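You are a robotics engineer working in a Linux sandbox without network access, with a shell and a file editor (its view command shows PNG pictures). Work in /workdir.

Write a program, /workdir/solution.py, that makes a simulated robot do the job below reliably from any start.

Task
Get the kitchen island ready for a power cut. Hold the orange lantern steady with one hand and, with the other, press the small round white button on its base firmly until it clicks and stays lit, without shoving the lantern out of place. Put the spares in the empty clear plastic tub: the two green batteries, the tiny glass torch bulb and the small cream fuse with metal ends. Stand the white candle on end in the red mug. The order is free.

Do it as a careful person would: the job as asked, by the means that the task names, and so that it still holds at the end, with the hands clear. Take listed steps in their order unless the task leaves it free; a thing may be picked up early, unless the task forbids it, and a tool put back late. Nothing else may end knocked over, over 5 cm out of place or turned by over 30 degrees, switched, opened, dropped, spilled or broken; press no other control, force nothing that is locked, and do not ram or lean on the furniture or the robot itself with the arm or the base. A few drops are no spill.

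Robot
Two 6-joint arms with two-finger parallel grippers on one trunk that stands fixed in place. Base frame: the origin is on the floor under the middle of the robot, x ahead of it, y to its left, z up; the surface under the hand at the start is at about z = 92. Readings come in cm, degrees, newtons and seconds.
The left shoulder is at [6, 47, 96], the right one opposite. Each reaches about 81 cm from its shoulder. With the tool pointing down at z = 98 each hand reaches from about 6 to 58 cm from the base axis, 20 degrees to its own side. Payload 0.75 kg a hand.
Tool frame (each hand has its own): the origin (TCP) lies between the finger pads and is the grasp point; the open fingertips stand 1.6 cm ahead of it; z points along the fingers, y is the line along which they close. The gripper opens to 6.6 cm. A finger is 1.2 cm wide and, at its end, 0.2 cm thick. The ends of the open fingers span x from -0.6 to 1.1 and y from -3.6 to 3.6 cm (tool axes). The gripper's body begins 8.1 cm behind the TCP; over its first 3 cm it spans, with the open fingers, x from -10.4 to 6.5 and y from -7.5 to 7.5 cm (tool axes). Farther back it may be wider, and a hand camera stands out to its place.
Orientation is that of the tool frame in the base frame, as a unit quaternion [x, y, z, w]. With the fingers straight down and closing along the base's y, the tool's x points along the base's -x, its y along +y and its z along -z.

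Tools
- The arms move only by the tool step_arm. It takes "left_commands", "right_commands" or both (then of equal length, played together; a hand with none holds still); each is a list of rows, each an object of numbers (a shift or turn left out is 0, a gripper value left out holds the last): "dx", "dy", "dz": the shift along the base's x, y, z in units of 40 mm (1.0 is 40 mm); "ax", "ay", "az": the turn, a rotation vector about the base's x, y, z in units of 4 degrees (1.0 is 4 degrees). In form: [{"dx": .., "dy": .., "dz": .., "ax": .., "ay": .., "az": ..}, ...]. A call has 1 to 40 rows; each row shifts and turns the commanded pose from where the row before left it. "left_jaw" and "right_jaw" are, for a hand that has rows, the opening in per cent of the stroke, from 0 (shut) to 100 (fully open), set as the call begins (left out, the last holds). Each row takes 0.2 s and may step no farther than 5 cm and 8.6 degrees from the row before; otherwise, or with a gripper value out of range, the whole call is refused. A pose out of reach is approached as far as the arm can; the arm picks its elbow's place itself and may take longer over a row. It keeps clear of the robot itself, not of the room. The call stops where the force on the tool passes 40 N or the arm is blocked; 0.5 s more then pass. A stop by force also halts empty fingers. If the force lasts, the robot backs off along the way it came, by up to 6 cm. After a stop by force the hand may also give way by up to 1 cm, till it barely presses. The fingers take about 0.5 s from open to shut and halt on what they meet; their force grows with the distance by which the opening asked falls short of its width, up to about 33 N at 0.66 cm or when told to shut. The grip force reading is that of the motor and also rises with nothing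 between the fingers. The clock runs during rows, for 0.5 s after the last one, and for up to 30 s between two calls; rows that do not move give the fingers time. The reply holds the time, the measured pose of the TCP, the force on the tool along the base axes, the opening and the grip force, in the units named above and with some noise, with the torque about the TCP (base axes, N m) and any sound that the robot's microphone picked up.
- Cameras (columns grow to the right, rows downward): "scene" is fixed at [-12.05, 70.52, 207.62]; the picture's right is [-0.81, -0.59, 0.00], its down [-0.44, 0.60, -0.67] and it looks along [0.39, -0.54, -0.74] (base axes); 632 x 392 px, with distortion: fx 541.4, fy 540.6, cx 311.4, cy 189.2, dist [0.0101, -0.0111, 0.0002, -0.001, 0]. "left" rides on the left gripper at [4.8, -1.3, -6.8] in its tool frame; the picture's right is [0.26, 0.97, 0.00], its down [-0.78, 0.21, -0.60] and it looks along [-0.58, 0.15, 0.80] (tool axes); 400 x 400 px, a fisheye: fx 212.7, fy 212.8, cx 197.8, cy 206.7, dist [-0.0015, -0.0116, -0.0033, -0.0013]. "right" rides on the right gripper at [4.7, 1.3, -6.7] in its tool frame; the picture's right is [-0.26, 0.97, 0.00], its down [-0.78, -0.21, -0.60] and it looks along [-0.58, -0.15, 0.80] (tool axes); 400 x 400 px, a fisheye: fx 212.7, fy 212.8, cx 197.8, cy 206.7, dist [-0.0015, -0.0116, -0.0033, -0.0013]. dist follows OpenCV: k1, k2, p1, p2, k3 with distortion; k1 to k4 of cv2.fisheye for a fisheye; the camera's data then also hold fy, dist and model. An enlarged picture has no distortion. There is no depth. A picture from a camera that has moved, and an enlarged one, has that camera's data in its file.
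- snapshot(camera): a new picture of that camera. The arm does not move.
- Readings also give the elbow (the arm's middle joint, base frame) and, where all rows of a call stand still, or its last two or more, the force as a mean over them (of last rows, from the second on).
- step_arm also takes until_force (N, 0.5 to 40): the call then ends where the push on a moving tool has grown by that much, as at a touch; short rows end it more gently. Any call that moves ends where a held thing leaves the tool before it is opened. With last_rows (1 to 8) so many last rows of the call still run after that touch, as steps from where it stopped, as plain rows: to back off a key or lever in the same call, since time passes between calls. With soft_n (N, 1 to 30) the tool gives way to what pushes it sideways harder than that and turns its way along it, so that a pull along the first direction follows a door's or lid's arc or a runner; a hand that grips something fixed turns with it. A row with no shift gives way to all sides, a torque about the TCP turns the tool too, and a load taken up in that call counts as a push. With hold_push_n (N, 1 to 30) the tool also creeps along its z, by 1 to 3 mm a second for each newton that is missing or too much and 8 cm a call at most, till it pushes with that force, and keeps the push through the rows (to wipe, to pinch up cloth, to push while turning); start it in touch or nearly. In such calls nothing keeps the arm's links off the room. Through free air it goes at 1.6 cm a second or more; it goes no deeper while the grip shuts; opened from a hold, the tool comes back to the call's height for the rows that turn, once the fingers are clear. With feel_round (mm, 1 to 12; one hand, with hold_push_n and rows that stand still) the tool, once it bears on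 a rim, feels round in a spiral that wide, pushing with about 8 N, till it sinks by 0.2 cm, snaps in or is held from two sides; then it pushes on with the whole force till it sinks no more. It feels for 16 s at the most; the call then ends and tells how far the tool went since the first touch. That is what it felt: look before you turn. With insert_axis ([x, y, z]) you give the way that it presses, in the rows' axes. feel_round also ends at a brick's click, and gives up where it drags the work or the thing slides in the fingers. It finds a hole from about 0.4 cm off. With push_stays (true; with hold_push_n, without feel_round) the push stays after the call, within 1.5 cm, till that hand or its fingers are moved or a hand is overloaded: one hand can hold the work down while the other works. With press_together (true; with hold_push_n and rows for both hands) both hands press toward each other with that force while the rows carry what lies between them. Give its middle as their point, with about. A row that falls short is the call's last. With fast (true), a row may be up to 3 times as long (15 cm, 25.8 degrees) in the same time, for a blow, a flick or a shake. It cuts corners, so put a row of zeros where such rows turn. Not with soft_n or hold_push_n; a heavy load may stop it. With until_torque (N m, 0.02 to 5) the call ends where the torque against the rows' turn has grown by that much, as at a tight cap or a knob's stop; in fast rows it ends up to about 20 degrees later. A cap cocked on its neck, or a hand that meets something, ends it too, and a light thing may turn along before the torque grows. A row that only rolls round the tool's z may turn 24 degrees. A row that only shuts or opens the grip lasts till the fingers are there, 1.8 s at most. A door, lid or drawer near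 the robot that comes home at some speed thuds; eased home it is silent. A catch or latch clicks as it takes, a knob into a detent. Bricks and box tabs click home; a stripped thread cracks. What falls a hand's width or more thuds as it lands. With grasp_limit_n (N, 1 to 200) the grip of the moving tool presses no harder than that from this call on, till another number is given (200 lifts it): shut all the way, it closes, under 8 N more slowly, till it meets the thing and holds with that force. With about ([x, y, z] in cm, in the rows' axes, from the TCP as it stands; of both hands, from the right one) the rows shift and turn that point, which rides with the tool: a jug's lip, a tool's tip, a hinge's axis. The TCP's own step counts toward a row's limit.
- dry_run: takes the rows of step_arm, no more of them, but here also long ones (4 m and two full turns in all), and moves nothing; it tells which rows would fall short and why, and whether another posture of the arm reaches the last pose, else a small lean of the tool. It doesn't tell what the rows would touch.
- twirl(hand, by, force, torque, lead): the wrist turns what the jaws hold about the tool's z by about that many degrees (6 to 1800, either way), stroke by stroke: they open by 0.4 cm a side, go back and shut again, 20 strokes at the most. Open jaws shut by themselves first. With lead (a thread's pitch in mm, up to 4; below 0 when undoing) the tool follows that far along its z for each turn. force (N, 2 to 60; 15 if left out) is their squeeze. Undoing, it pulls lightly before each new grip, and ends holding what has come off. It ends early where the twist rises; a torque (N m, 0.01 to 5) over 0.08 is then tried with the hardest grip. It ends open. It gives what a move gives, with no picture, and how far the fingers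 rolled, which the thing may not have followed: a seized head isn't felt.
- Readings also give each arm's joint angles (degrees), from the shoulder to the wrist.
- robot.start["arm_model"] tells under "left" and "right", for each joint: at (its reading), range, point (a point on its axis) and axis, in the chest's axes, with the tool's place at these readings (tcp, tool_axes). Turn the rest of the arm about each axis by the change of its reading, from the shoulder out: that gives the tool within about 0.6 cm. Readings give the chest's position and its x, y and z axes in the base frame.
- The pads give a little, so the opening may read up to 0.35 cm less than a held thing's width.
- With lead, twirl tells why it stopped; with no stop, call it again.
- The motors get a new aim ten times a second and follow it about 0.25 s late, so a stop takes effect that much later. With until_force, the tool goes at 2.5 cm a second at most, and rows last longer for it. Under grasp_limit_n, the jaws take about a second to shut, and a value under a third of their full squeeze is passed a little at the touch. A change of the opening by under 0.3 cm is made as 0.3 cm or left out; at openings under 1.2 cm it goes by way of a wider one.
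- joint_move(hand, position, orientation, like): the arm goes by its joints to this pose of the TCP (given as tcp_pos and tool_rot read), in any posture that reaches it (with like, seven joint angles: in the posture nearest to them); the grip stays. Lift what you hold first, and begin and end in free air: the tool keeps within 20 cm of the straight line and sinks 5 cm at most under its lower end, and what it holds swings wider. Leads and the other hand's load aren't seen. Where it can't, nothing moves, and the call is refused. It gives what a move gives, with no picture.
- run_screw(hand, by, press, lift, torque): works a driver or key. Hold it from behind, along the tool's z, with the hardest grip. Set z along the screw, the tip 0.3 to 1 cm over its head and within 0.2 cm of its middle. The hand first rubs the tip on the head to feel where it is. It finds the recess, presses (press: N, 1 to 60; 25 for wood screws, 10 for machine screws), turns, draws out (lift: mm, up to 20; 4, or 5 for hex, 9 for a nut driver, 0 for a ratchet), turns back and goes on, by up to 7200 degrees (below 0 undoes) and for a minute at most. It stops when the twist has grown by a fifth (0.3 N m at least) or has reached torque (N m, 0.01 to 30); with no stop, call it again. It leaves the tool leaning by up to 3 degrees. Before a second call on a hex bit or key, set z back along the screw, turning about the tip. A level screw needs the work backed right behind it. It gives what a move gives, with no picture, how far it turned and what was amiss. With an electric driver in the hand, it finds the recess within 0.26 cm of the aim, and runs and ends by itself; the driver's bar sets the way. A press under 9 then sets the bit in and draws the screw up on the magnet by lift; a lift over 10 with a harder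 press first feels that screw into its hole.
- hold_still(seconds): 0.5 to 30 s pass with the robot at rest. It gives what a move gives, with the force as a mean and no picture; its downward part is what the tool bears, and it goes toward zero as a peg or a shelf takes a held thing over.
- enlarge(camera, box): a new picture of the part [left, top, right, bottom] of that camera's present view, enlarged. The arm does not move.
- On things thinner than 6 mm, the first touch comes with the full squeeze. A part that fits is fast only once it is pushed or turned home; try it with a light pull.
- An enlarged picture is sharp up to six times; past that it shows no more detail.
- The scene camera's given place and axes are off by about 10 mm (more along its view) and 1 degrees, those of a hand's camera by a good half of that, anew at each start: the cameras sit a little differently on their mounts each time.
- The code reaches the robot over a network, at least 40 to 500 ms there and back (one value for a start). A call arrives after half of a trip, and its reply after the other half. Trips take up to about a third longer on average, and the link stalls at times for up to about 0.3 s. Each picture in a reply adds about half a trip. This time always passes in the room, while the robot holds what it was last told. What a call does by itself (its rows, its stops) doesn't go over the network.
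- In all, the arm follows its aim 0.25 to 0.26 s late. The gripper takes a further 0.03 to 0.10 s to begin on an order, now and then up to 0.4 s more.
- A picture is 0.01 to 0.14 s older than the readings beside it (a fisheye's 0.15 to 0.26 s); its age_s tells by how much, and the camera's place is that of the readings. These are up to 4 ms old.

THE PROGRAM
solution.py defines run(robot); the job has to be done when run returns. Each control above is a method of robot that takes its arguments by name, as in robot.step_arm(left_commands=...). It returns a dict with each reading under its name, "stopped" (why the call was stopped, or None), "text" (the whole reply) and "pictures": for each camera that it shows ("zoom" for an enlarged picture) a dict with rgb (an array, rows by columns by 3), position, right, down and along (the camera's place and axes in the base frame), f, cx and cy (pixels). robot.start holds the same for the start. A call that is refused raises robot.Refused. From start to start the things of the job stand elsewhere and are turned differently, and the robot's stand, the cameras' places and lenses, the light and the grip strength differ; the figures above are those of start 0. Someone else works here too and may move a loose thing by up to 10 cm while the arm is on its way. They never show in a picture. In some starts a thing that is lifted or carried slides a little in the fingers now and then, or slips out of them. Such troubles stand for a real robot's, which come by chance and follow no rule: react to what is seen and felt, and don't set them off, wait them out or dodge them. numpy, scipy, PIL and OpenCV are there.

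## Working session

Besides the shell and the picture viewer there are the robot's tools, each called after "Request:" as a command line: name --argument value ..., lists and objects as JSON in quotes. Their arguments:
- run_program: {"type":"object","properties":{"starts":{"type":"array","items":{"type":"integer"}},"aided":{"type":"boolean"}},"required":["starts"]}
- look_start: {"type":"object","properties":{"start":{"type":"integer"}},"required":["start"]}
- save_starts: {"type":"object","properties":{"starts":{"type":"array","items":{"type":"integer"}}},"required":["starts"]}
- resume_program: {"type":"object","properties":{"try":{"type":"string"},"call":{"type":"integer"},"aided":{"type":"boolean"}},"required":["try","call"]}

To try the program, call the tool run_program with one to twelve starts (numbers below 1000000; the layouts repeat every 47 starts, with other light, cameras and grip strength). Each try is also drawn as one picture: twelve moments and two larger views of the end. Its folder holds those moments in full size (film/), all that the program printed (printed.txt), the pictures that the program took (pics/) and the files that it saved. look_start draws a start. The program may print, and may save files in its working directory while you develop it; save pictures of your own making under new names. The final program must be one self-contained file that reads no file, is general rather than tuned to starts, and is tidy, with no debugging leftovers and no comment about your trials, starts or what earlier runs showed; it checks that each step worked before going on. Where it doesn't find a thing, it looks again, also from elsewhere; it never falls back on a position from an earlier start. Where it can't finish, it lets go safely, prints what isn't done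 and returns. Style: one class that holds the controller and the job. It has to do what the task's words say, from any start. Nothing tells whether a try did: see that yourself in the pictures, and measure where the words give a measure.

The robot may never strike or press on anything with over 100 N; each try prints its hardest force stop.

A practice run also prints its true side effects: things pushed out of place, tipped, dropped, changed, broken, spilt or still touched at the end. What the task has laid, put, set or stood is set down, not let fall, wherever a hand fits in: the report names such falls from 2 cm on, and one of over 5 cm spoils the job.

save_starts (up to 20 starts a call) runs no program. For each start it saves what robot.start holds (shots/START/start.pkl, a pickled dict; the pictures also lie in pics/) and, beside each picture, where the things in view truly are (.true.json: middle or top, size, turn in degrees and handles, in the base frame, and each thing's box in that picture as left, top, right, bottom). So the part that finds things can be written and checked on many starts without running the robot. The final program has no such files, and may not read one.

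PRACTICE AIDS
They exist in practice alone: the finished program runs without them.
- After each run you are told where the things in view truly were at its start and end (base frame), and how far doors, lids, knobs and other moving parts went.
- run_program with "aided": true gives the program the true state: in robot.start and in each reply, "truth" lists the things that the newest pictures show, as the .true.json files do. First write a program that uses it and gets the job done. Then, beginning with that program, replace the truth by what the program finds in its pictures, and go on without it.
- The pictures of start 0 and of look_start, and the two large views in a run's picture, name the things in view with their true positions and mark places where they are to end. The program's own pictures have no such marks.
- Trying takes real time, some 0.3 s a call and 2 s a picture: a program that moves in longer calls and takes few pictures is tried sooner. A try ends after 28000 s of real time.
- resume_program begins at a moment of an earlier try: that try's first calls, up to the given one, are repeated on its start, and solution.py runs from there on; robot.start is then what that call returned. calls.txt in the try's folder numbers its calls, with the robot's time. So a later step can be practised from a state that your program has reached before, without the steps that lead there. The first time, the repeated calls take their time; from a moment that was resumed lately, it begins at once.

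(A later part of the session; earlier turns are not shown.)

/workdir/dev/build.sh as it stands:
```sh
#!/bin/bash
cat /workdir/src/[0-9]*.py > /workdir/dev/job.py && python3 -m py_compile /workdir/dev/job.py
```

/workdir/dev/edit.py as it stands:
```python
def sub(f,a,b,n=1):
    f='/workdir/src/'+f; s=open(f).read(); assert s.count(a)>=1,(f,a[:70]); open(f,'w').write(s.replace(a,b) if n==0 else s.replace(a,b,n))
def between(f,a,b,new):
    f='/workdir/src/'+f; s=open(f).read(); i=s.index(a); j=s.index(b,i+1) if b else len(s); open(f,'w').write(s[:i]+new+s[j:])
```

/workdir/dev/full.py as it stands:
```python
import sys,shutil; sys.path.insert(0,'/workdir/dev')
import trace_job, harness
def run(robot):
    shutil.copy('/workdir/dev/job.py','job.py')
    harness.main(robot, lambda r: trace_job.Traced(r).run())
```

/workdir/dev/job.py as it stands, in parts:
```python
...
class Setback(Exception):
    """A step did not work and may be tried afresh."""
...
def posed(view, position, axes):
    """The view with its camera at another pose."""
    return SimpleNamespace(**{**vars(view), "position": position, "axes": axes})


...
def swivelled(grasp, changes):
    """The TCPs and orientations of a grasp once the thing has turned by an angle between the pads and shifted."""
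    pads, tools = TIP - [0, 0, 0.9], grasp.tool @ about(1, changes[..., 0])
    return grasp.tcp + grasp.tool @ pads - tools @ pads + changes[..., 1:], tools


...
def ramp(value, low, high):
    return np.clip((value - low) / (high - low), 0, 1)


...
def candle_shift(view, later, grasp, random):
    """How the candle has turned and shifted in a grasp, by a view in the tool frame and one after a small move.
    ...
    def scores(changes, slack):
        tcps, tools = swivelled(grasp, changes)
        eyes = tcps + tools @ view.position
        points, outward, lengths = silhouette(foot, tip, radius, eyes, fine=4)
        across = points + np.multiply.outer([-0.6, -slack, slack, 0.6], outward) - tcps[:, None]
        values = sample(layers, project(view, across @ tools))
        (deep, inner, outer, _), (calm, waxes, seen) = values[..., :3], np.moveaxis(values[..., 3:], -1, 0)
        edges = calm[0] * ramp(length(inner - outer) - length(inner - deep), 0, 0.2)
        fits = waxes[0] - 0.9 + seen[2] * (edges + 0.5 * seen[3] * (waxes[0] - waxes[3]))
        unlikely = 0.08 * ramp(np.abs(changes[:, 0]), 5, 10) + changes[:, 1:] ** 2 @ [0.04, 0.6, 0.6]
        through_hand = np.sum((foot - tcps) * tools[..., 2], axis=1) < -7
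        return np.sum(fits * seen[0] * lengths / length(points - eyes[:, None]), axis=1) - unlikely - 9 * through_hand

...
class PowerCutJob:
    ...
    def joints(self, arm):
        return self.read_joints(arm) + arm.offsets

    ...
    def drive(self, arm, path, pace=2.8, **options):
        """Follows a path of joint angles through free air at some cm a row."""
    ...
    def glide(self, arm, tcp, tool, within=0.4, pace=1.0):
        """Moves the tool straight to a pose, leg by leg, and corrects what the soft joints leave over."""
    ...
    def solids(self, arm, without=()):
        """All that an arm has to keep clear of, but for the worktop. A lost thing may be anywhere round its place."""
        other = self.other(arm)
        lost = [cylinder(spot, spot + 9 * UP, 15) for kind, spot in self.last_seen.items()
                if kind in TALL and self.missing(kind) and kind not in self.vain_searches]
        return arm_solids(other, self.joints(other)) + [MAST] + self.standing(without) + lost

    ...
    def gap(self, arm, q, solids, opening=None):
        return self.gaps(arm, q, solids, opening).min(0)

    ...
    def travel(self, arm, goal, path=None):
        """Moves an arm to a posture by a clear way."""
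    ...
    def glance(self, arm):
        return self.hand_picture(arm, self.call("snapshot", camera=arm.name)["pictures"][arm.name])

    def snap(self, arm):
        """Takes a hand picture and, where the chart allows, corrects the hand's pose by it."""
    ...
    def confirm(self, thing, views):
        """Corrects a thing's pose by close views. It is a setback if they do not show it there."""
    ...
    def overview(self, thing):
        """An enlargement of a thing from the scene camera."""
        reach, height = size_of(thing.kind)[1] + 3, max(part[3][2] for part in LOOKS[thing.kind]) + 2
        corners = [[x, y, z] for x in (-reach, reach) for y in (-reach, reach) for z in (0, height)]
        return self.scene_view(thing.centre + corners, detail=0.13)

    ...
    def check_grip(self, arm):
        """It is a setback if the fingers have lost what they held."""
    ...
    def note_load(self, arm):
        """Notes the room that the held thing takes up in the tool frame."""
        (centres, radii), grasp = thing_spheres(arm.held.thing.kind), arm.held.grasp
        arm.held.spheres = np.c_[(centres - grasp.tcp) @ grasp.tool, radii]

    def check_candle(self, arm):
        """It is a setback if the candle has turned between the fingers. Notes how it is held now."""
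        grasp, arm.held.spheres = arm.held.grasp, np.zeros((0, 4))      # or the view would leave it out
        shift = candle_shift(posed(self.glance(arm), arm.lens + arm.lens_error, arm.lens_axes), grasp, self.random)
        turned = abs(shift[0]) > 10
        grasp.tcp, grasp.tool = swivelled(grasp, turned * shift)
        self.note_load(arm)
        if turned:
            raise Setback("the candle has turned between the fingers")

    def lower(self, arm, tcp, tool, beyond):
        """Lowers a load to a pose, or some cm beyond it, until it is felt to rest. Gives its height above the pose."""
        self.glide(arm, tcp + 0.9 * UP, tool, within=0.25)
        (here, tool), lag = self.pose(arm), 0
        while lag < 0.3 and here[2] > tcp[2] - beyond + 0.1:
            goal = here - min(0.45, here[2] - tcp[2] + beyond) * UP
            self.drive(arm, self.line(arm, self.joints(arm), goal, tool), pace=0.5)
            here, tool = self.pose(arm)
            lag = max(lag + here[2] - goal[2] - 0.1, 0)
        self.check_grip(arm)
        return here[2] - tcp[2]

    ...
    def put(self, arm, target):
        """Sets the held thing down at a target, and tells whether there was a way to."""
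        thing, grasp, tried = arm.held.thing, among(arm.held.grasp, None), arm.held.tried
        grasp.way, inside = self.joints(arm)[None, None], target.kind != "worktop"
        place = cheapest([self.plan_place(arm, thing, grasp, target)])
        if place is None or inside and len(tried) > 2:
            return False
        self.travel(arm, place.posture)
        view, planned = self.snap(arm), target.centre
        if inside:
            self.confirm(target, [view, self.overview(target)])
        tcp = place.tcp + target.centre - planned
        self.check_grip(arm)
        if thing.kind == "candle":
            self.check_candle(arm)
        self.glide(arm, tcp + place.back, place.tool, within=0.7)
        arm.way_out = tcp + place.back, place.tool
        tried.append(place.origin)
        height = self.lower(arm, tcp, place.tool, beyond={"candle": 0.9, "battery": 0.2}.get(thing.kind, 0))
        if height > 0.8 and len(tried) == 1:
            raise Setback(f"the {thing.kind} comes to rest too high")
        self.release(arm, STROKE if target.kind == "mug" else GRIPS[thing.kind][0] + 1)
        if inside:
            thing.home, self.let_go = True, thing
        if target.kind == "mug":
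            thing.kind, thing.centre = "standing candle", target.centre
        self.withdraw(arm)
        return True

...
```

```bash
cd /workdir; PYTHONPATH=dev python3 - <<'E'
from edit import sub, between
sub('35_find.py','0.08 * ramp(np.abs(changes[:, 0]), 5, 10)','0.12 * ramp(np.abs(changes[:, 0]), 5, 10)')
between('70_carry.py','    def check_candle(','    def lower(','''    def glance_at_load(self, arm):
        """A hand picture in the tool frame, in which what the hand holds is not left out."""
        held, arm.held = arm.held, None
        try:
            return posed(self.glance(arm), arm.lens + arm.lens_error, arm.lens_axes)
        finally:
            arm.held = held

    def check_candle(self, arm):
        """It is a setback if the candle has turned between the fingers. Notes how it is held now."""
        view, swung = self.glance_at_load(arm), self.joints(arm) + np.outer([-2, 2], np.eye(6)[0])
        self.drive(arm, [swung[self.gap(arm, swung, self.solids(arm)).argmax()]])
        grasp = arm.held.grasp
        shift = candle_shift(view, self.glance_at_load(arm), grasp, self.random)
        if abs(shift[0]) > 10:
            grasp.tcp, grasp.tool = swivelled(grasp, shift)
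            self.note_load(arm)
            raise Setback("the candle has turned between the fingers")

''')
sub('70_carry.py','''        self.travel(arm, place.posture)
        view, planned = self.snap(arm), target.centre
        if inside:
            self.confirm(target, [view, self.overview(target)])
        tcp = place.tcp + target.centre - planned
        self.check_grip(arm)
        if thing.kind == "candle":
            self.check_candle(arm)
        self.glide(''','''        self.travel(arm, place.posture)
        self.check_grip(arm)
        if thing.kind == "candle":
            self.check_candle(arm)
        view, planned = self.snap(arm), target.centre
        if inside:
            self.confirm(target, [view, self.overview(target)])
        tcp = place.tcp + target.centre - planned
        self.glide(''')
sub('70_carry.py','''        if height > 0.8 and len(tried) == 1:
            raise Setback(f"the {thing.kind} comes to rest too high")''','''        if not -0.7 < height < 0.8 and len(tried) == 1:
            raise Setback(f"the {thing.kind} does not come to rest at the right height")''')
E
bash dev/build.sh; grep -n "def lower" -A14 dev/job.py; cat dev/harness.py; cp dev/exp_turned.py solution.py
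```

```text
1717:    def lower(self, arm, tcp, tool, beyond):
1718-        """Lowers a load to a pose, or some cm beyond it, until it is felt to rest. Gives its height above the pose."""
1719-        self.glide(arm, tcp + 0.9 * UP, tool, within=0.25)
1720-        (here, tool), lag = self.pose(arm), 0
1721-        while lag < 0.3 and here[2] > tcp[2] - beyond + 0.1:
1722-            goal = here - min(0.45, here[2] - tcp[2] + beyond) * UP
1723-            self.drive(arm, self.line(arm, self.joints(arm), goal, tool), pace=0.5)
1724-            here, tool = self.pose(arm)
1725-            lag = max(lag + here[2] - goal[2] - 0.1, 0)
1726-        self.check_grip(arm)
1727-        return here[2] - tcp[2]
1728-
1729-    def release(self, arm, opening):
1730-        """Lets go of the held thing where it is, and notes its pose."""
1731-        (tcp, tool), thing, grasp = self.pose(arm), arm.held.thing, arm.held.grasp
"""Development only: records every call, and replays records."""
import pickle, sys, time, traceback, contextlib, numpy as np
np.set_printoptions(suppress=True,linewidth=200,precision=2)
class Recorder:
    def __init__(s,robot): s._r=robot; s.start=robot.start; s.Refused=robot.Refused; s.log=[('start',{},robot.start)]; s.t=0
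    def __getattr__(s,name):
        if name[0]=='_': raise AttributeError(name)
        def call(**k):
            try: r=getattr(s._r,name)(**k)
            except s.Refused as e: s.log.append((name,k,{'refused':str(e)})); print('   REFUSED',name,e); raise
            s.log.append((name,k,r)); s.t=r.get('time',s.t)
            if r.get('stopped'): print('   STOPPED',len(s.log)-1,r['stopped'])
            for a in r:
                if 'sound' in a or 'hear' in a: print('   SOUND',len(s.log)-1,a,r[a])
            return r
        return call
class End(BaseException): pass
class Replay:
    class Refused(Exception): pass
    def __init__(s,run,stop=None): s.log=pickle.load(open(run+'/log.pkl','rb')); s.start=s.log[0][2]; s.n=0; s.stop=stop or len(s.log)
    def __getattr__(s,name):
        if name[0]=='_': raise AttributeError(name)
        def call(**k):
            s.n+=1
            if s.n>=min(s.stop,len(s.log)): raise End('end')
            n,kk,r=s.log[s.n]
            if n!=name: raise End(f'diverged at {s.n}: {name} vs {n}')
            if 'refused' in r: raise s.Refused(r['refused'])
            return r
        return call
def main(robot,body):
    rec=Recorder(robot); t0=time.time()
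    with open('log.txt','w',buffering=1) as f, contextlib.redirect_stdout(f):
        try: body(rec)
        except End as e: print('ABORTED',e); err='aborted'
        except Exception: traceback.print_exc(file=f); err=traceback.format_exc()[-300:]
        else: err=''
        print('real time',round(time.time()-t0),'cpu',round(time.process_time()))
    pickle.dump(rec.log,open('log.pkl','wb'))
    if err: print(err)
```

Request:
run_program --starts '[302,308,300,311,316,317,318,319]' --aided true

```text
start 302: the program ran to its end; ended at 223 s after 133 calls; force stops 0; side effects: none; picture: runs/040_start302/film.png
truly, at the start (base frame, cm): wind-up lantern middle [56.8, 4.1, 105.4], turned -120.0 degrees; lantern switch middle [51.3, 7.2, 96.5], slid to -0.0 (shut 0.0, open 0.4); torch battery middle [53.2, 35.9, 95.0], turned -124.0 degrees; food tub middle [59.0, 24.0, 95.5], turned -6.0 degrees; torch battery middle [56.3, 44.5, 95.0], turned 59.0 degrees; torch bulb middle [41.6, 7.2, 92.6], turned -114.0 degrees; cartridge fuse middle [42.4, 27.7, 92.7], turned -94.0 degrees; household candle middle [43.4, -15.8, 93.0], turned 162.0 degrees; red mug middle [58.6, -19.6, 96.5], turned -45.0 degrees
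truly, at the end (base frame, cm): wind-up lantern middle [56.8, 4.1, 105.4], turned -120.0 degrees; lantern switch middle [51.3, 7.2, 96.5], slid to -0.0 (shut 0.0, open 0.4); torch battery middle [53.2, 35.9, 95.0], turned -124.0 degrees; food tub middle [59.0, 24.0, 95.5], turned -6.0 degrees; torch battery middle [56.3, 44.5, 95.0], turned 59.0 degrees; torch bulb middle [41.6, 7.2, 92.6], turned -114.0 degrees; cartridge fuse middle [42.4, 27.7, 92.7], turned -94.0 degrees; household candle middle [61.5, -35.1, 93.1], turned -132.0 degrees; red mug middle [58.6, -19.6, 96.5], turned -45.0 degrees
truly, parts that move: lantern switch slides from 0 (shut) to 4 (open) mm: -0 at the start, -0 to -0 on the way, -0 at the end; island bowl cupboard right drawer slides from 0 (shut) to 300 (open) mm: 0 at the start, 0 to 0 on the way, 0 at the end; lantern crank turns from 0 (shut) to 360 (open) degrees: 0 at the start, 0 to 0 on the way, 0 at the end; island gadget cupboard left drawer slides from 0 (shut) to 300 (open) mm: 0 at the start, 0 to 0 on the way, 0 at the end; island gadget cupboard right drawer slides from 0 (shut) to 300 (open) mm: 0 at the start, 0 to 0 on the way, 0 at the end

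start 308: the program ran to its end; ended at 135 s after 76 calls; force stops 0; side effects: none; picture: runs/040_start308/film.png
truly, at the start (base frame, cm): wind-up lantern middle [52.1, -21.4, 105.4], turned 98.0 degrees; torch battery middle [40.1, 7.0, 95.0], turned 87.0 degrees; food tub middle [55.4, -1.2, 95.5], turned -19.0 degrees; torch battery middle [48.8, 31.9, 95.0], turned 83.0 degrees; torch bulb middle [41.4, -4.5, 92.6], turned -72.0 degrees; cartridge fuse middle [50.2, 9.6, 92.7], turned -103.0 degrees; household candle middle [38.8, -35.3, 93.0], turned 165.0 degrees; red mug middle [50.1, -36.5, 96.5], turned -153.0 degrees; lantern crank middle [50.8, -12.6, 95.5], turned to 0.0 degrees (shut 0.0, open 360.0); sugar cane stick middle [64.2, 43.0, 93.4], turned -176.0 degrees
truly, at the end (base frame, cm): wind-up lantern middle [52.1, -21.4, 105.4], turned 98.0 degrees; lantern switch middle [58.4, -20.5, 96.5], slid to -0.0 (shut 0.0, open 0.4); torch battery middle [40.1, 7.0, 95.0], turned 87.0 degrees; food tub middle [55.4, -1.2, 95.5], turned -19.0 degrees; torch battery middle [48.8, 31.9, 95.0], turned 83.0 degrees; torch bulb middle [41.4, -4.5, 92.6], turned -72.0 degrees; cartridge fuse middle [50.2, 9.6, 92.7], turned -103.0 degrees; household candle middle [53.0, -33.8, 100.6], turned 162.0 degrees; red mug middle [50.1, -36.5, 96.5], turned -153.0 degrees
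truly, parts that move: lantern crank turns from 0 (shut) to 360 (open) degrees: 0 at the start, 0 to 0 on the way, 0 at the end; lantern switch slides from 0 (shut) to 4 (open) mm: -0 at the start, -0 to -0 on the way, -0 at the end; island bowl cupboard left drawer slides from 0 (shut) to 300 (open) mm: 0 at the start, 0 to 0 on the way, 0 at the end; cane mill crank turns from 0 (shut) to 360 (open) degrees: -0 at the start, -0 to -0 on the way, -0 at the end; island bowl cupboard right drawer slides from 0 (shut) to 300 (open) mm: 0 at the start, 0 to 0 on the way, 0 at the end; island gadget cupboard left drawer slides from 0 (shut) to 300 (open) mm: 0 at the start, 0 to 0 on the way, 0 at the end

start 300: the program ran to its end; ended at 219 s after 112 calls; force stops 0; side effects: none; picture: runs/040_start300/film.png
truly, at the start (base frame, cm): wind-up lantern middle [55.2, -17.1, 105.4], turned -110.0 degrees; lantern switch middle [49.2, -14.9, 96.5], slid to -0.0 (shut 0.0, open 0.4); torch battery middle [43.8, 28.9, 95.0], turned 62.0 degrees; food tub middle [56.5, 10.2, 95.5], turned -80.0 degrees; torch battery middle [48.6, 21.5, 95.0], turned -150.0 degrees; torch bulb middle [37.6, -7.4, 92.6], turned 53.0 degrees; cartridge fuse middle [37.1, 20.6, 92.7], turned -131.0 degrees; household candle middle [50.9, -32.8, 93.1], turned -75.0 degrees; red mug middle [52.8, -46.4, 96.5], turned 40.0 degrees; sugar cane stick middle [64.2, 43.0, 93.4], turned -176.0 degrees
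truly, at the end (base frame, cm): wind-up lantern middle [55.2, -17.1, 105.4], turned -110.0 degrees; lantern switch middle [49.2, -14.9, 96.5], slid to -0.0 (shut 0.0, open 0.4); torch battery middle [43.8, 28.9, 95.0], turned 62.0 degrees; food tub middle [56.5, 10.2, 95.5], turned -80.0 degrees; torch battery middle [48.6, 21.5, 95.0], turned -150.0 degrees; torch bulb middle [37.6, -7.4, 92.6], turned 53.0 degrees; cartridge fuse middle [37.1, 20.6, 92.7], turned -131.0 degrees; household candle middle [51.1, -47.7, 100.6], turned -58.0 degrees; red mug middle [52.8, -46.4, 96.5], turned 40.0 degrees; lantern crank middle [52.1, -25.4, 95.5], turned to 0.1 degrees (shut 0.0, open 360.0)
truly, parts that move: lantern switch slides from 0 (shut) to 4 (open) mm: -0 at the start, -0 to -0 on the way, -0 at the end; lantern crank turns from 0 (shut) to 360 (open) degrees: 0.1 at the start, 0.1 to 0.1 on the way, 0.1 at the end; island bowl cupboard left drawer slides from 0 (shut) to 300 (open) mm: 0 at the start, 0 to 0 on the way, 0 at the end; cane mill crank turns from 0 (shut) to 360 (open) degrees: -0 at the start, -0 to -0 on the way, -0 at the end; island bowl cupboard right drawer slides from 0 (shut) to 300 (open) mm: 0 at the start, 0 to 0 on the way, 0 at the end; island gadget cupboard left drawer slides from 0 (shut) to 300 (open) mm: 0 at the start, 0 to 0 on the way, 0 at the end

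start 311: the program ran to its end; ended at 155 s after 80 calls; force stops 0; side effects: none; picture: runs/040_start311/film.png
truly, at the start (base frame, cm): wind-up lantern middle [62.1, -1.6, 105.4], turned -35.0 degrees; lantern switch middle [58.4, -6.8, 96.5], slid to -0.0 (shut 0.0, open 0.4); torch battery middle [60.5, 31.7, 95.0], turned -155.0 degrees; food tub middle [65.0, 19.8, 95.5], turned -89.0 degrees; torch battery middle [54.2, 30.9, 95.0], turned -57.0 degrees; torch bulb middle [46.4, 17.7, 92.6], turned -55.0 degrees; cartridge fuse middle [47.4, 10.0, 92.7], turned 64.0 degrees; household candle middle [52.2, -24.9, 93.0], turned 20.0 degrees; red mug middle [58.8, -43.6, 96.5], turned -72.0 degrees
truly, at the end (base frame, cm): wind-up lantern middle [62.1, -1.6, 105.4], turned -35.0 degrees; lantern switch middle [58.4, -6.8, 96.5], slid to -0.0 (shut 0.0, open 0.4); torch battery middle [60.5, 31.7, 95.0], turned -155.0 degrees; food tub middle [65.0, 19.8, 95.5], turned -89.0 degrees; torch battery middle [54.2, 30.9, 95.0], turned -57.0 degrees; torch bulb middle [46.4, 17.7, 92.6], turned -55.0 degrees; cartridge fuse middle [47.4, 10.0, 92.7], turned 64.0 degrees; household candle middle [57.3, -42.5, 100.0], turned 103.0 degrees; red mug middle [59.3, -43.2, 96.5], turned -72.0 degrees
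truly, parts that move: lantern switch slides from 0 (shut) to 4 (open) mm: -0 at the start, -0 to -0 on the way, -0 at the end; island bowl cupboard left drawer slides from 0 (shut) to 300 (open) mm: 0 at the start, 0 to 0 on the way, 0 at the end; island bowl cupboard right drawer slides from 0 (shut) to 300 (open) mm: 0 at the start, 0 to 0 on the way, 0 at the end; lantern crank turns from 0 (shut) to 360 (open) degrees: 0 at the start, 0 to 0 on the way, 0 at the end; island gadget cupboard right drawer slides from 0 (shut) to 300 (open) mm: 0 at the start, 0 to 0 on the way, 0 at the end; island gadget cupboard left drawer slides from 0 (shut) to 300 (open) mm: 0 at the start, 0 to 0 on the way, 0 at the end

start 316: the program ran to its end; ended at 148 s after 82 calls; force stops 0; side effects: none; picture: runs/040_start316/film.png
truly, at the start (base frame, cm): wind-up lantern middle [58.1, -14.0, 105.4], turned 5.0 degrees; lantern switch middle [58.6, -20.3, 96.5], slid to -0.0 (shut 0.0, open 0.4); torch battery middle [53.8, 41.9, 95.0], turned -46.0 degrees; food tub middle [50.2, 29.3, 95.5], turned -5.0 degrees; torch battery middle [61.1, 44.4, 95.0], turned 86.0 degrees; torch bulb middle [52.4, 8.8, 92.6], turned -121.0 degrees; cartridge fuse middle [42.3, 17.2, 92.7], turned -6.0 degrees; household candle middle [44.6, -20.1, 93.0], turned 144.0 degrees; red mug middle [56.6, -37.1, 96.5], turned -91.0 degrees
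truly, at the end (base frame, cm): wind-up lantern middle [58.1, -14.0, 105.4], turned 5.0 degrees; lantern switch middle [58.6, -20.3, 96.5], slid to -0.0 (shut 0.0, open 0.4); torch battery middle [53.8, 41.9, 95.0], turned -46.0 degrees; food tub middle [50.2, 29.3, 95.5], turned -5.0 degrees; torch battery middle [61.1, 44.4, 95.0], turned 86.0 degrees; torch bulb middle [52.4, 8.8, 92.6], turned -121.0 degrees; cartridge fuse middle [42.3, 17.2, 92.7], turned -6.0 degrees; household candle middle [56.3, -35.5, 100.6], turned 103.0 degrees; red mug middle [56.6, -37.1, 96.5], turned -91.0 degrees
truly, parts that move: lantern switch slides from 0 (shut) to 4 (open) mm: -0 at the start, -0 to -0 on the way, -0 at the end; lantern crank turns from 0 (shut) to 360 (open) degrees: 0 at the start, 0 to 0 on the way, 0 at the end; island gadget cupboard right drawer slides from 0 (shut) to 300 (open) mm: 0 at the start, 0 to 0 on the way, 0 at the end; island gadget cupboard left drawer slides from 0 (shut) to 300 (open) mm: 0 at the start, 0 to 0 on the way, 0 at the end

start 317: the program ran to its end; ended at 202 s after 107 calls; force stops 0; side effects: none; picture: runs/040_start317/film.png
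truly, at the start (base frame, cm): wind-up lantern middle [49.2, 0.2, 105.4], turned 172.0 degrees; lantern switch middle [50.1, 6.5, 96.5], slid to -0.0 (shut 0.0, open 0.4); torch battery middle [50.3, 30.3, 95.0], turned -35.0 degrees; food tub middle [50.1, 16.4, 95.5], turned 175.0 degrees; torch battery middle [46.0, 46.4, 95.0], turned -17.0 degrees; torch bulb middle [35.0, 27.4, 92.6], turned 174.0 degrees; cartridge fuse middle [33.7, 21.8, 92.7], turned -69.0 degrees; household candle middle [33.5, -3.1, 93.0], turned 14.0 degrees; red mug middle [44.2, -29.8, 96.5], turned 33.0 degrees; lantern crank middle [40.4, 1.5, 95.5], turned to 0.0 degrees (shut 0.0, open 360.0); island gadget cupboard right drawer middle [46.8, -51.7, 76.8], slid to 0.0 (shut 0.0, open 30.0); fried plantain piece middle [67.6, -38.4, 93.9], turned 90.0 degrees; coconut piece middle [63.7, 19.3, 93.1], turned 96.0 degrees; coconut piece middle [63.7, 24.7, 93.1], turned 105.0 degrees
truly, at the end (base frame, cm): wind-up lantern middle [49.2, 0.2, 105.4], turned 172.0 degrees; lantern switch middle [50.1, 6.5, 96.5], slid to -0.0 (shut 0.0, open 0.4); torch battery middle [50.3, 30.3, 95.0], turned -35.0 degrees; food tub middle [50.1, 16.4, 95.5], turned 175.0 degrees; torch battery middle [46.0, 46.4, 95.0], turned -17.0 degrees; torch bulb middle [35.0, 27.4, 92.6], turned 174.0 degrees; cartridge fuse middle [33.7, 21.8, 92.7], turned -69.0 degrees; household candle middle [42.9, -30.8, 100.6], turned 43.0 degrees; red mug middle [44.2, -29.8, 96.5], turned 33.0 degrees; sugar cane stick middle [59.2, 58.0, 93.4], turned -176.0 degrees; juice glass middle [62.0, 40.0, 96.8], turned 90.0 degrees
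truly, parts that move: lantern switch slides from 0 (shut) to 4 (open) mm: -0 at the start, -0 to -0 on the way, -0 at the end; lantern crank turns from 0 (shut) to 360 (open) degrees: 0 at the start, 0 to 0 on the way, 0 at the end; island gadget cupboard right drawer slides from 0 (shut) to 300 (open) mm: 0 at the start, 0 to 0 on the way, 0 at the end; island gadget cupboard left drawer slides from 0 (shut) to 300 (open) mm: 0 at the start, 0 to 0 on the way, 0 at the end; island bowl cupboard right drawer slides from 0 (shut) to 300 (open) mm: 0 at the start, 0 to 0 on the way, 0 at the end

start 318: the program ran to its end; ended at 208 s after 108 calls; force stops 0; side effects: none; picture: runs/040_start318/film.png
truly, at the start (base frame, cm): wind-up lantern middle [55.2, -13.7, 105.4], turned 6.0 degrees; lantern switch middle [55.8, -20.0, 96.5], slid to -0.0 (shut 0.0, open 0.4); torch battery middle [50.2, 48.9, 95.0], turned 85.0 degrees; food tub middle [59.1, 18.6, 95.5], turned 108.0 degrees; torch battery middle [62.9, 43.7, 95.0], turned -119.0 degrees; torch bulb middle [52.1, 30.2, 92.6], turned -43.0 degrees; cartridge fuse middle [55.0, 38.2, 92.7], turned 20.0 degrees; household candle middle [44.7, 1.1, 93.0], turned 178.0 degrees; red mug middle [52.4, -29.2, 96.5], turned -75.0 degrees
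truly, at the end (base frame, cm): wind-up lantern middle [55.2, -13.7, 105.4], turned 6.0 degrees; lantern switch middle [55.8, -20.0, 96.5], slid to -0.0 (shut 0.0, open 0.4); torch battery middle [50.2, 48.9, 95.0], turned 85.0 degrees; food tub middle [59.1, 18.6, 95.5], turned 108.0 degrees; torch battery middle [62.9, 43.7, 95.0], turned -119.0 degrees; torch bulb middle [52.1, 30.2, 92.6], turned -43.0 degrees; cartridge fuse middle [55.0, 38.2, 92.7], turned 20.0 degrees; household candle middle [51.7, -26.9, 100.6], turned 4.0 degrees; red mug middle [52.4, -29.2, 96.5], turned -75.0 degrees
truly, parts that move: lantern switch slides from 0 (shut) to 4 (open) mm: -0 at the start, -0 to -0 on the way, -0 at the end; lantern crank turns from 0 (shut) to 360 (open) degrees: 0 at the start, 0 to 0 on the way, 0 at the end; island gadget cupboard right drawer slides from 0 (shut) to 300 (open) mm: 0 at the start, 0 to 0 on the way, 0 at the end; island gadget cupboard left drawer slides from 0 (shut) to 300 (open) mm: 0 at the start, 0 to 0 on the way, 0 at the end; island bowl cupboard right drawer slides from 0 (shut) to 300 (open) mm: 0 at the start, 0 to 0 on the way, 0 at the end

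start 319: the program ran to its end; ended at 253 s after 114 calls; force stops 0; side effects: none; picture: runs/040_start319/film.png
truly, at the start (base frame, cm): wind-up lantern middle [49.7, 0.3, 105.4], turned 177.0 degrees; lantern switch middle [50.0, 6.6, 96.5], slid to -0.0 (shut 0.0, open 0.4); torch battery middle [51.5, 42.8, 95.0], turned -89.0 degrees; food tub middle [54.5, 14.9, 95.5], turned -10.0 degrees; torch battery middle [49.4, 36.8, 95.0], turned 134.0 degrees; torch bulb middle [43.3, 11.0, 92.6], turned -160.0 degrees; cartridge fuse middle [44.1, 23.7, 92.7], turned 39.0 degrees; household candle middle [36.5, 3.2, 93.0], turned 175.0 degrees; red mug middle [44.2, -28.9, 96.5], turned -133.0 degrees; lantern crank middle [40.8, 0.8, 95.5], turned to 0.0 degrees (shut 0.0, open 360.0); island gadget cupboard right drawer middle [51.8, -46.6, 76.8], slid to 0.0 (shut 0.0, open 30.0)
truly, at the end (base frame, cm): wind-up lantern middle [49.7, 0.3, 105.4], turned 177.0 degrees; lantern switch middle [50.0, 6.6, 96.5], slid to -0.0 (shut 0.0, open 0.4); torch battery middle [51.5, 42.8, 95.0], turned -89.0 degrees; food tub middle [54.5, 14.9, 95.5], turned -10.0 degrees; torch battery middle [49.4, 36.8, 95.0], turned 134.0 degrees; torch bulb middle [43.3, 11.0, 92.6], turned -160.0 degrees; cartridge fuse middle [44.1, 23.7, 92.7], turned 39.0 degrees; household candle middle [44.9, -26.1, 100.6], turned -140.0 degrees; red mug middle [44.2, -28.9, 96.5], turned -133.0 degrees
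truly, parts that move: lantern switch slides from 0 (shut) to 4 (open) mm: -0 at the start, -0 to -0 on the way, -0 at the end; lantern crank turns from 0 (shut) to 360 (open) degrees: 0 at the start, 0 to 0 on the way, 0 at the end; island gadget cupboard right drawer slides from 0 (shut) to 300 (open) mm: 0 at the start, 0 to 0 on the way, 0 at the end; island gadget cupboard left drawer slides from 0 (shut) to 300 (open) mm: 0 at the start, 0 to 0 on the way, 0 at the end; island bowl cupboard right drawer slides from 0 (shut) to 300 (open) mm: 0 at the start, 0 to 0 on the way, 0 at the end
```

```bash
cd /workdir; cp dev/final_v1.py solution.py; for n in 302 311; do echo "=== $n"; sed -n '/deliver/,$p' runs/040_start$n/log.txt | cut -c1-190; done; for n in 308 300 316 317 318 319; do echo "== $n"; grep -E "swing|candle shift|SETBACK|lowered|release|RESULT" runs/040_start$n/log.txt | cut -c1-150; done
```

```text
=== 302
  30     58s deliver candle mug
  30     58s  check_delivery mug
  30     58s  pick candle .
  30     58s   find_wick candle
  32     62s    confirm candle(43.9,-15.9,0.0,-108) -> candle(43.9,-15.9,0.0,-108) 0.15 reg err(-4.1,4.6,-36) z1.1 t166
  32     62s SETBACK the candle does not show where it was
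  32     62s recover
  35     68s deliver candle mug
  35     68s  check_delivery mug
  39     74s  detect candle ('candle(49.1,-20.6,0.0,-72)', 0.64, 'err(0.6,-0.1,-0) z1.1 t175')
  39     74s  pick candle .
  39     74s   find_wick candle
  41     79s    confirm candle(49.1,-20.6,0.0,-72) -> candle(48.8,-20.7,0.0,-72) 0.69 reg err(0.3,-0.2,-0) z1.1 t175
  42     79s    route 3 legs
  44     83s    confirm candle(48.8,-20.7,0.0,-72) -> candle(48.9,-20.7,0.0,-72) 0.84 reg err(0.4,-0.2,-0) z1.1 t175
  45     83s    confirm candle(48.9,-20.7,0.0,-72) -> candle(48.9,-20.9,0.0,-72) 0.85 reg err(0.4,-0.4,-0) z1.1 t175
      wick 0.295
      wick 0.017
  45     83s   plan left 0 grasps -> mug None
  45     83s   plan right 689 grasps -> mug 3.4 at [ 58.88 -18.79   8.6 ] z [ 0.9  -0.44 -0.04] roll 0.02
  45     83s   take right candle *
  46     86s    jaw right 3.6 -> 3.61 F 0.0 tip [ 46.12 -14.18   7.44] z [ 0.01  0.02 -1.  ] q [ 39.  33.  51.   1.  95. 122.]
  48     88s    confirm candle(48.9,-20.9,0.0,-72) -> candle(48.9,-20.9,0.0,-72) 0.71 reg err(0.4,-0.4,0) z1.1 t175
  50     90s    confirm candle(48.9,-20.9,0.0,-72) -> candle(48.9,-20.9,0.0,-71) 0.67 reg err(0.4,-0.4,1) z1.1 t175
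  53     95s    jaw right 0 -> 1.99 F 20.7 tip [ 50.67 -25.94   0.11] z [ 0.01  0.04 -1.  ] q [24. 28. 73.  3. 78. 94.]
  57    102s  jaw right 0 -> 2.04 F 1.9 tip [ 42.69 -36.63  24.96] z [ 0.01  0.05 -1.  ] q [ 14.  11.  51.   4. 118.  83.]
  59    105s  jaw right 0 -> 1.96 F 19.0 tip [ 42.69 -36.65  25.05] z [ 0.01  0.05 -1.  ] q [ 14.  11.  51.   4. 118.  83.]
  60    105s  swing 0 [104.1, 120.3] 1.96
  60    105s  put right mug
  60    105s   plan right 1 grasps -> mug 4.0 at [ 58.84 -18.87   8.6 ] z [ 0.86 -0.51 -0.04] roll 0.02
      candle shift [96.6  1.1  0.   0. ]
  64    113s SETBACK the candle has turned between the fingers
  64    113s recover
  66    115s deliver candle mug
  66    115s  check_delivery mug
  66    115s  put right mug
  66    115s   plan right 1 grasps -> mug inf at [ 57.06 -18.87   8.6 ] z [ 0.13  0.08 -0.99] roll 0.02
  66    115s  put right worktop
  66    115s   plan right 1 grasps -> worktop 17.2 at [ 48.89 -37.63   3.46] z [ 0.18 -0.93 -0.32] roll 0.02
      candle shift [-4.  0.  0.  0.]
  78    130s   lowered [-0.09 -0.03 -0.82] width 1.96
  78    130s SETBACK the candle does not come to rest at the right height
  78    130s recover
  83    135s deliver candle mug
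  83    135s  check_delivery mug
  83    135s  put right mug
  83    135s   plan right 1 grasps -> mug inf at [ 58.99 -18.44   8.6 ] z [-0.15  0.02 -0.99] roll 0.02
  83    135s  put right worktop
  83    135s   plan right 1 grasps -> worktop 15.6 at [ 50.57 -41.51   3.56] z [ 0.23 -0.91 -0.34] roll 0.02
      candle shift [3.2 0.1 0.  0. ]
  96    150s   lowered [ 0.04  0.02 -0.88] width 1.96
  96    150s   release right 3.1
  97    151s    jaw right 3.1 -> 3.08 F 0.1 tip [ 49.2  -35.99   2.53] z [ 0.23 -0.92 -0.33] q [ 39.  37.  81. -60. 101. 124.]
 100    156s SETBACK the candle has to be gripped anew
 100    156s recover
 103    161s deliver candle mug
 103    161s  check_delivery mug
 103    161s  pick candle .
 103    161s   find_wick candle
 105    166s    confirm candle(50.6,-41.5,0.0,104) -> candle(50.6,-41.5,0.0,104) 0.38 reg err(0.8,-1.1,1) z1.0 t0
 105    166s SETBACK the candle does not show where it was
 105    166s recover
 108    172s deliver candle mug
 108    172s  check_delivery mug
 112    178s  detect candle ('candle(50.2,-40.6,0.0,103)', 0.82, 'err(0.4,-0.2,0) z1.0 t0')
 112    178s  pick candle .
 112    178s   find_wick candle
 114    182s    confirm candle(50.2,-40.6,0.0,103) -> candle(50.3,-40.6,0.0,103) 0.75 reg err(0.5,-0.2,0) z1.0 t0
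 117    186s    confirm candle(50.3,-40.6,0.0,103) -> candle(50.2,-40.6,0.0,104) 0.75 reg err(0.4,-0.2,1) z1.0 t0
 118    186s    confirm candle(50.2,-40.6,0.0,104) -> candle(50.3,-40.7,0.0,103) 0.91 reg err(0.5,-0.3,0) z1.0 t0
      wick 0.654
      wick 0.033
 118    186s   plan left 0 grasps -> mug None
 118    186s   plan right 1292 grasps -> mug 3.5 at [ 58.25 -17.31   8.6 ] z [ 0.29  0.96 -0.05] roll 0.00
 118    186s   take right candle *
 119    191s    jaw right 3.6 -> 3.58 F 0.0 tip [ 52.01 -50.36   6.04] z [-0.09  0.15 -0.99] q [-8. 26. 67.  8. 94. 91.]
 121    198s    confirm candle(50.3,-40.7,0.0,103) -> candle(50.3,-40.6,0.0,103) 0.75 reg err(0.5,-0.2,0) z1.0 t0
 123    200s    confirm candle(50.3,-40.6,0.0,103) -> candle(50.3,-40.6,0.0,103) 0.74 reg err(0.5,-0.2,0) z1.0 t0
 125    204s    jaw right 0 -> 1.96 F 21.2 tip [ 49.06 -35.59   0.17] z [ 0.01 -0.05 -1.  ] q [ 17.  20.  87.  -3.  73. -86.]
 127    207s  put right mug
 127    207s   plan right 1 grasps -> mug 3.5 at [ 58.28 -17.32   8.6 ] z [ 0.31  0.95 -0.05] roll 0.00
   STOPPED 128 stopped in row 13 (right hand): the held thing left the tool; the commanded pose is now the measured one
 128    214s SETBACK the right arm was stopped: stopped in row 13 (right hand): the held thing left the tool; the commanded pose is now the measured one
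 128    214s recover
 130    217s  jaw right 3.6 -> 3.61 F 0.0 tip [ 54.65 -18.7   24.81] z [ 0.28  0.89 -0.35] q [ 12.  15.  72.  65.  63. -93.]
 130    217s SETBACK the candle has slipped out of the right hand
 130    217s recover
 133    223s unload
RESULT False True
real time 396 cpu 38
=== 311
  30     63s deliver candle mug
  30     63s  check_delivery mug
  30     63s  pick candle .
  30     63s   find_wick candle
  32     70s    confirm candle(52.4,-25.2,0.0,-71) -> candle(52.4,-25.3,0.0,-72) 0.68 reg err(0.2,-0.4,178) z1.0 t0
  35     74s    confirm candle(52.4,-25.3,0.0,-72) -> candle(52.3,-25.3,0.0,-71) 0.75 reg err(0.1,-0.4,179) z1.0 t0
  36     74s    confirm candle(52.3,-25.3,0.0,-71) -> candle(52.3,-25.4,0.0,-71) 0.86 reg err(0.1,-0.5,179) z1.0 t0
      wick 0.032
      wick 0.7
  36     74s   plan left 0 grasps -> mug None
  36     74s   plan right 1195 grasps -> mug 3.9 at [ 58.36 -41.18   8.6 ] z [0.21 0.98 0.01] roll 0.00
  36     74s   take right candle *
  37     78s    jaw right 3.6 -> 3.61 F 0.1 tip [ 48.36 -17.7   10.35] z [ 0.11  0.03 -0.99] q [  36.   28.   55.   -2.   91. -109.]
  39     80s    confirm candle(52.3,-25.4,0.0,109) -> candle(52.4,-25.4,0.0,109) 0.69 reg err(0.2,-0.5,-1) z1.0 t0
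  41     82s    confirm candle(52.4,-25.4,0.0,109) -> candle(52.4,-25.4,0.0,109) 0.67 reg err(0.2,-0.5,-1) z1.0 t0
  43     86s    jaw right 0 -> 1.96 F 30.6 tip [ 50.53 -20.24   0.05] z [-0.01  0.   -1.  ] q [ 31.  36.  61.   1.  84. -77.]
  47     98s  jaw right 0 -> 2.05 F 2.2 tip [ 42.6  -36.7   24.52] z [-0.   -0.01 -1.  ] q [ 16.  11.  52.  -0. 117.  83.]
  49    101s  jaw right 0 -> 1.96 F 28.1 tip [ 42.56 -36.7   24.55] z [-0.   -0.01 -1.  ] q [ 16.  11.  52.  -0. 117.  83.]
  50    101s  swing 0 [104.2, 120.0] 1.96
  50    101s  put right mug
  50    101s   plan right 1 grasps -> mug 3.5 at [ 58.44 -43.21   8.6 ] z [ 0.28 -0.96  0.01] roll 0.00
      candle shift [119.1   0.1   0.    0. ]
  54    109s SETBACK the candle has turned between the fingers
  54    109s recover
  56    112s deliver candle mug
  56    112s  check_delivery mug
  56    112s  put right mug
  56    112s   plan right 1 grasps -> mug 4.2 at [ 57.18 -42.63   8.6 ] z [ 0.44  0.19 -0.88] roll 0.00
      candle shift [1.2 0.  0.  0. ]
  62    121s   confirm mug(58.1,-42.2,0.0,-72) -> mug(58.1,-41.7,0.0,-68) 0.36 reg err(-0.0,-0.0,4) z4.5 t0
  70    135s   lowered [ 0.15  0.04 -0.43] width 1.96
  70    135s   release right 6.6
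  71    137s    jaw right 6.6 -> 6.6 F 0.1 tip [ 58.63 -41.47  13.04] z [ 0.45  0.2  -0.87] q [  1.  13.  78.  13.  62. 154.]
  74    143s  check_delivery mug
  78    152s   confirm mug(58.1,-41.7,0.0,-68) -> mug(58.7,-41.9,0.0,-73) 0.63 reg err(0.0,-0.5,-1) z4.5 t0
  78    152s   detect standing candle ('standing candle(57.9,-42.7,0.0,-128)', 0.5, 'err(0.6,-0.2,40) z8.0 t61')
  78    152s   shows_inside standing candle(57.9,-42.7,0.0,-128) True err(0.6,-0.2,40) z8.0 t61
  78    152s recover
  80    154s unload
RESULT True True
real time 278 cpu 26
== 308
  46     85s  swing 0 [105.3, 121.1] 1.96
      candle shift [118.3   0.    0.    0. ]
  50     94s SETBACK the candle has turned between the fingers
      candle shift [0.6 0.1 0.  0. ]
  66    120s   lowered [-0.02 -0.11  0.02] width 1.96
  66    120s   release right 6.6
RESULT True True
== 300
  49    110s  swing 0 [104.2, 120.0] 1.95
      candle shift [-108.5    0.8    0.     0. ]
  53    119s SETBACK the candle has turned between the fingers
      candle shift [-0.  0.  0.  0.]
  76    157s   lowered [-0.11 -0.09 -0.8 ] width 1.95
  76    157s SETBACK the candle does not come to rest at the right height
      candle shift [-0.9  0.   0.   0. ]
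 101    198s   lowered [-0.07  0.11 -0.77] width 1.95
 101    198s   release right 6.6
RESULT True True
== 316
  51     94s  swing 0 [103.6, 119.0] 1.97
      candle shift [-112.4    0.9    0.     0. ]
  55    102s SETBACK the candle has turned between the fingers
      candle shift [0.6 0.4 0.  0. ]
  72    127s   lowered [-0.13 -0.26 -0.54] width 1.97
  72    127s   release right 6.6
RESULT True True
== 317
  51    107s  swing 0 [104.2, 119.7] 1.95
      candle shift [130.5   0.8   0.    0. ]
  55    116s SETBACK the candle has turned between the fingers
      candle shift [-17.4   0.3   0.    0. ]
  61    128s SETBACK the candle has turned between the fingers
      candle shift [0.2 0.  0.  0. ]
  77    150s   lowered [-0.04  0.03 -0.87] width 1.95
  77    150s SETBACK the candle does not come to rest at the right height
      candle shift [0.5 0.  0.  0. ]
  97    184s   lowered [ 0.01 -0.05 -0.89] width 1.95
  97    184s   release right 6.6
RESULT True True
== 318
  54    114s  swing 0 [115.6, 118.1] 1.95
  59    121s  swing 1 [115.6, 118.1] 1.95
  64    129s  swing 2 [115.6, 118.3] 1.95
  69    138s  swing 3 [115.8, 118.3] 1.95
  74    148s  swing 4 [115.6, 118.1] 1.95
  79    158s  swing 5 [116.2, 118.6] 1.95
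  84    170s  swing 6 [116.1, 118.7] 1.95
      candle shift [-2.  0.  0.  0.]
  98    191s   lowered [-0.03  0.01 -0.13] width 1.95
  98    191s   release right 6.6
RESULT True True
== 319
  53    126s  swing 0 [116.6, 118.8] 1.96
  58    135s  swing 1 [116.8, 119.1] 1.96
  63    144s  swing 2 [116.7, 119.0] 1.96
  68    155s  swing 3 [116.9, 119.2] 1.96
  73    167s  swing 4 [117.0, 119.4] 1.96
  78    180s  swing 5 [117.2, 119.7] 1.96
  83    193s  swing 6 [112.8, 120.7] 1.96
      candle shift [26.   0.7  0.   0. ]
  87    202s SETBACK the candle has turned between the fingers
      candle shift [-4.3  0.   0.   0. ]
 104    232s   lowered [ 0.15 -0.1  -0.52] width 1.96
 104    232s   release right 6.6
RESULT True True
```

```bash
cd /workdir; PYTHONPATH=dev python3 - <<'E'
from edit import sub
sub('90_main.py','tries=7','tries=10')
E
bash dev/build.sh; cp dev/full.py solution.py; cat dev/verdict.py
```

```text
import sys,pickle,glob,numpy as np
for run in sorted(sum([glob.glob('/workdir/runs/'+a+'*') for a in sys.argv[1:]],[])):
    log=pickle.load(open(run+'/log.pkl','rb')); last={}; t=0
    for i,(m,k,r) in enumerate(log):
        t=r.get('time',t)
        if r.get('pictures'):
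            for x in r.get('truth',[]): last[x['name']]=(x,t)
    tub=last['food tub'][0]; a=np.radians(tub['yaw']); R=np.array([[np.cos(a),-np.sin(a)],[np.sin(a),np.cos(a)]]); out=run.split('/')[-1]+f' end {t:.0f}'
    for n in('cartridge fuse','torch bulb'):
        x,tt=last[n]; d=(np.array(x['centre'][:2])-tub['centre'][:2])@R; out+=f' | {n[-4:]} {d.round(1)} z{x["centre"][2]-92:.1f} @{tt:.0f}'
    print(out)
```

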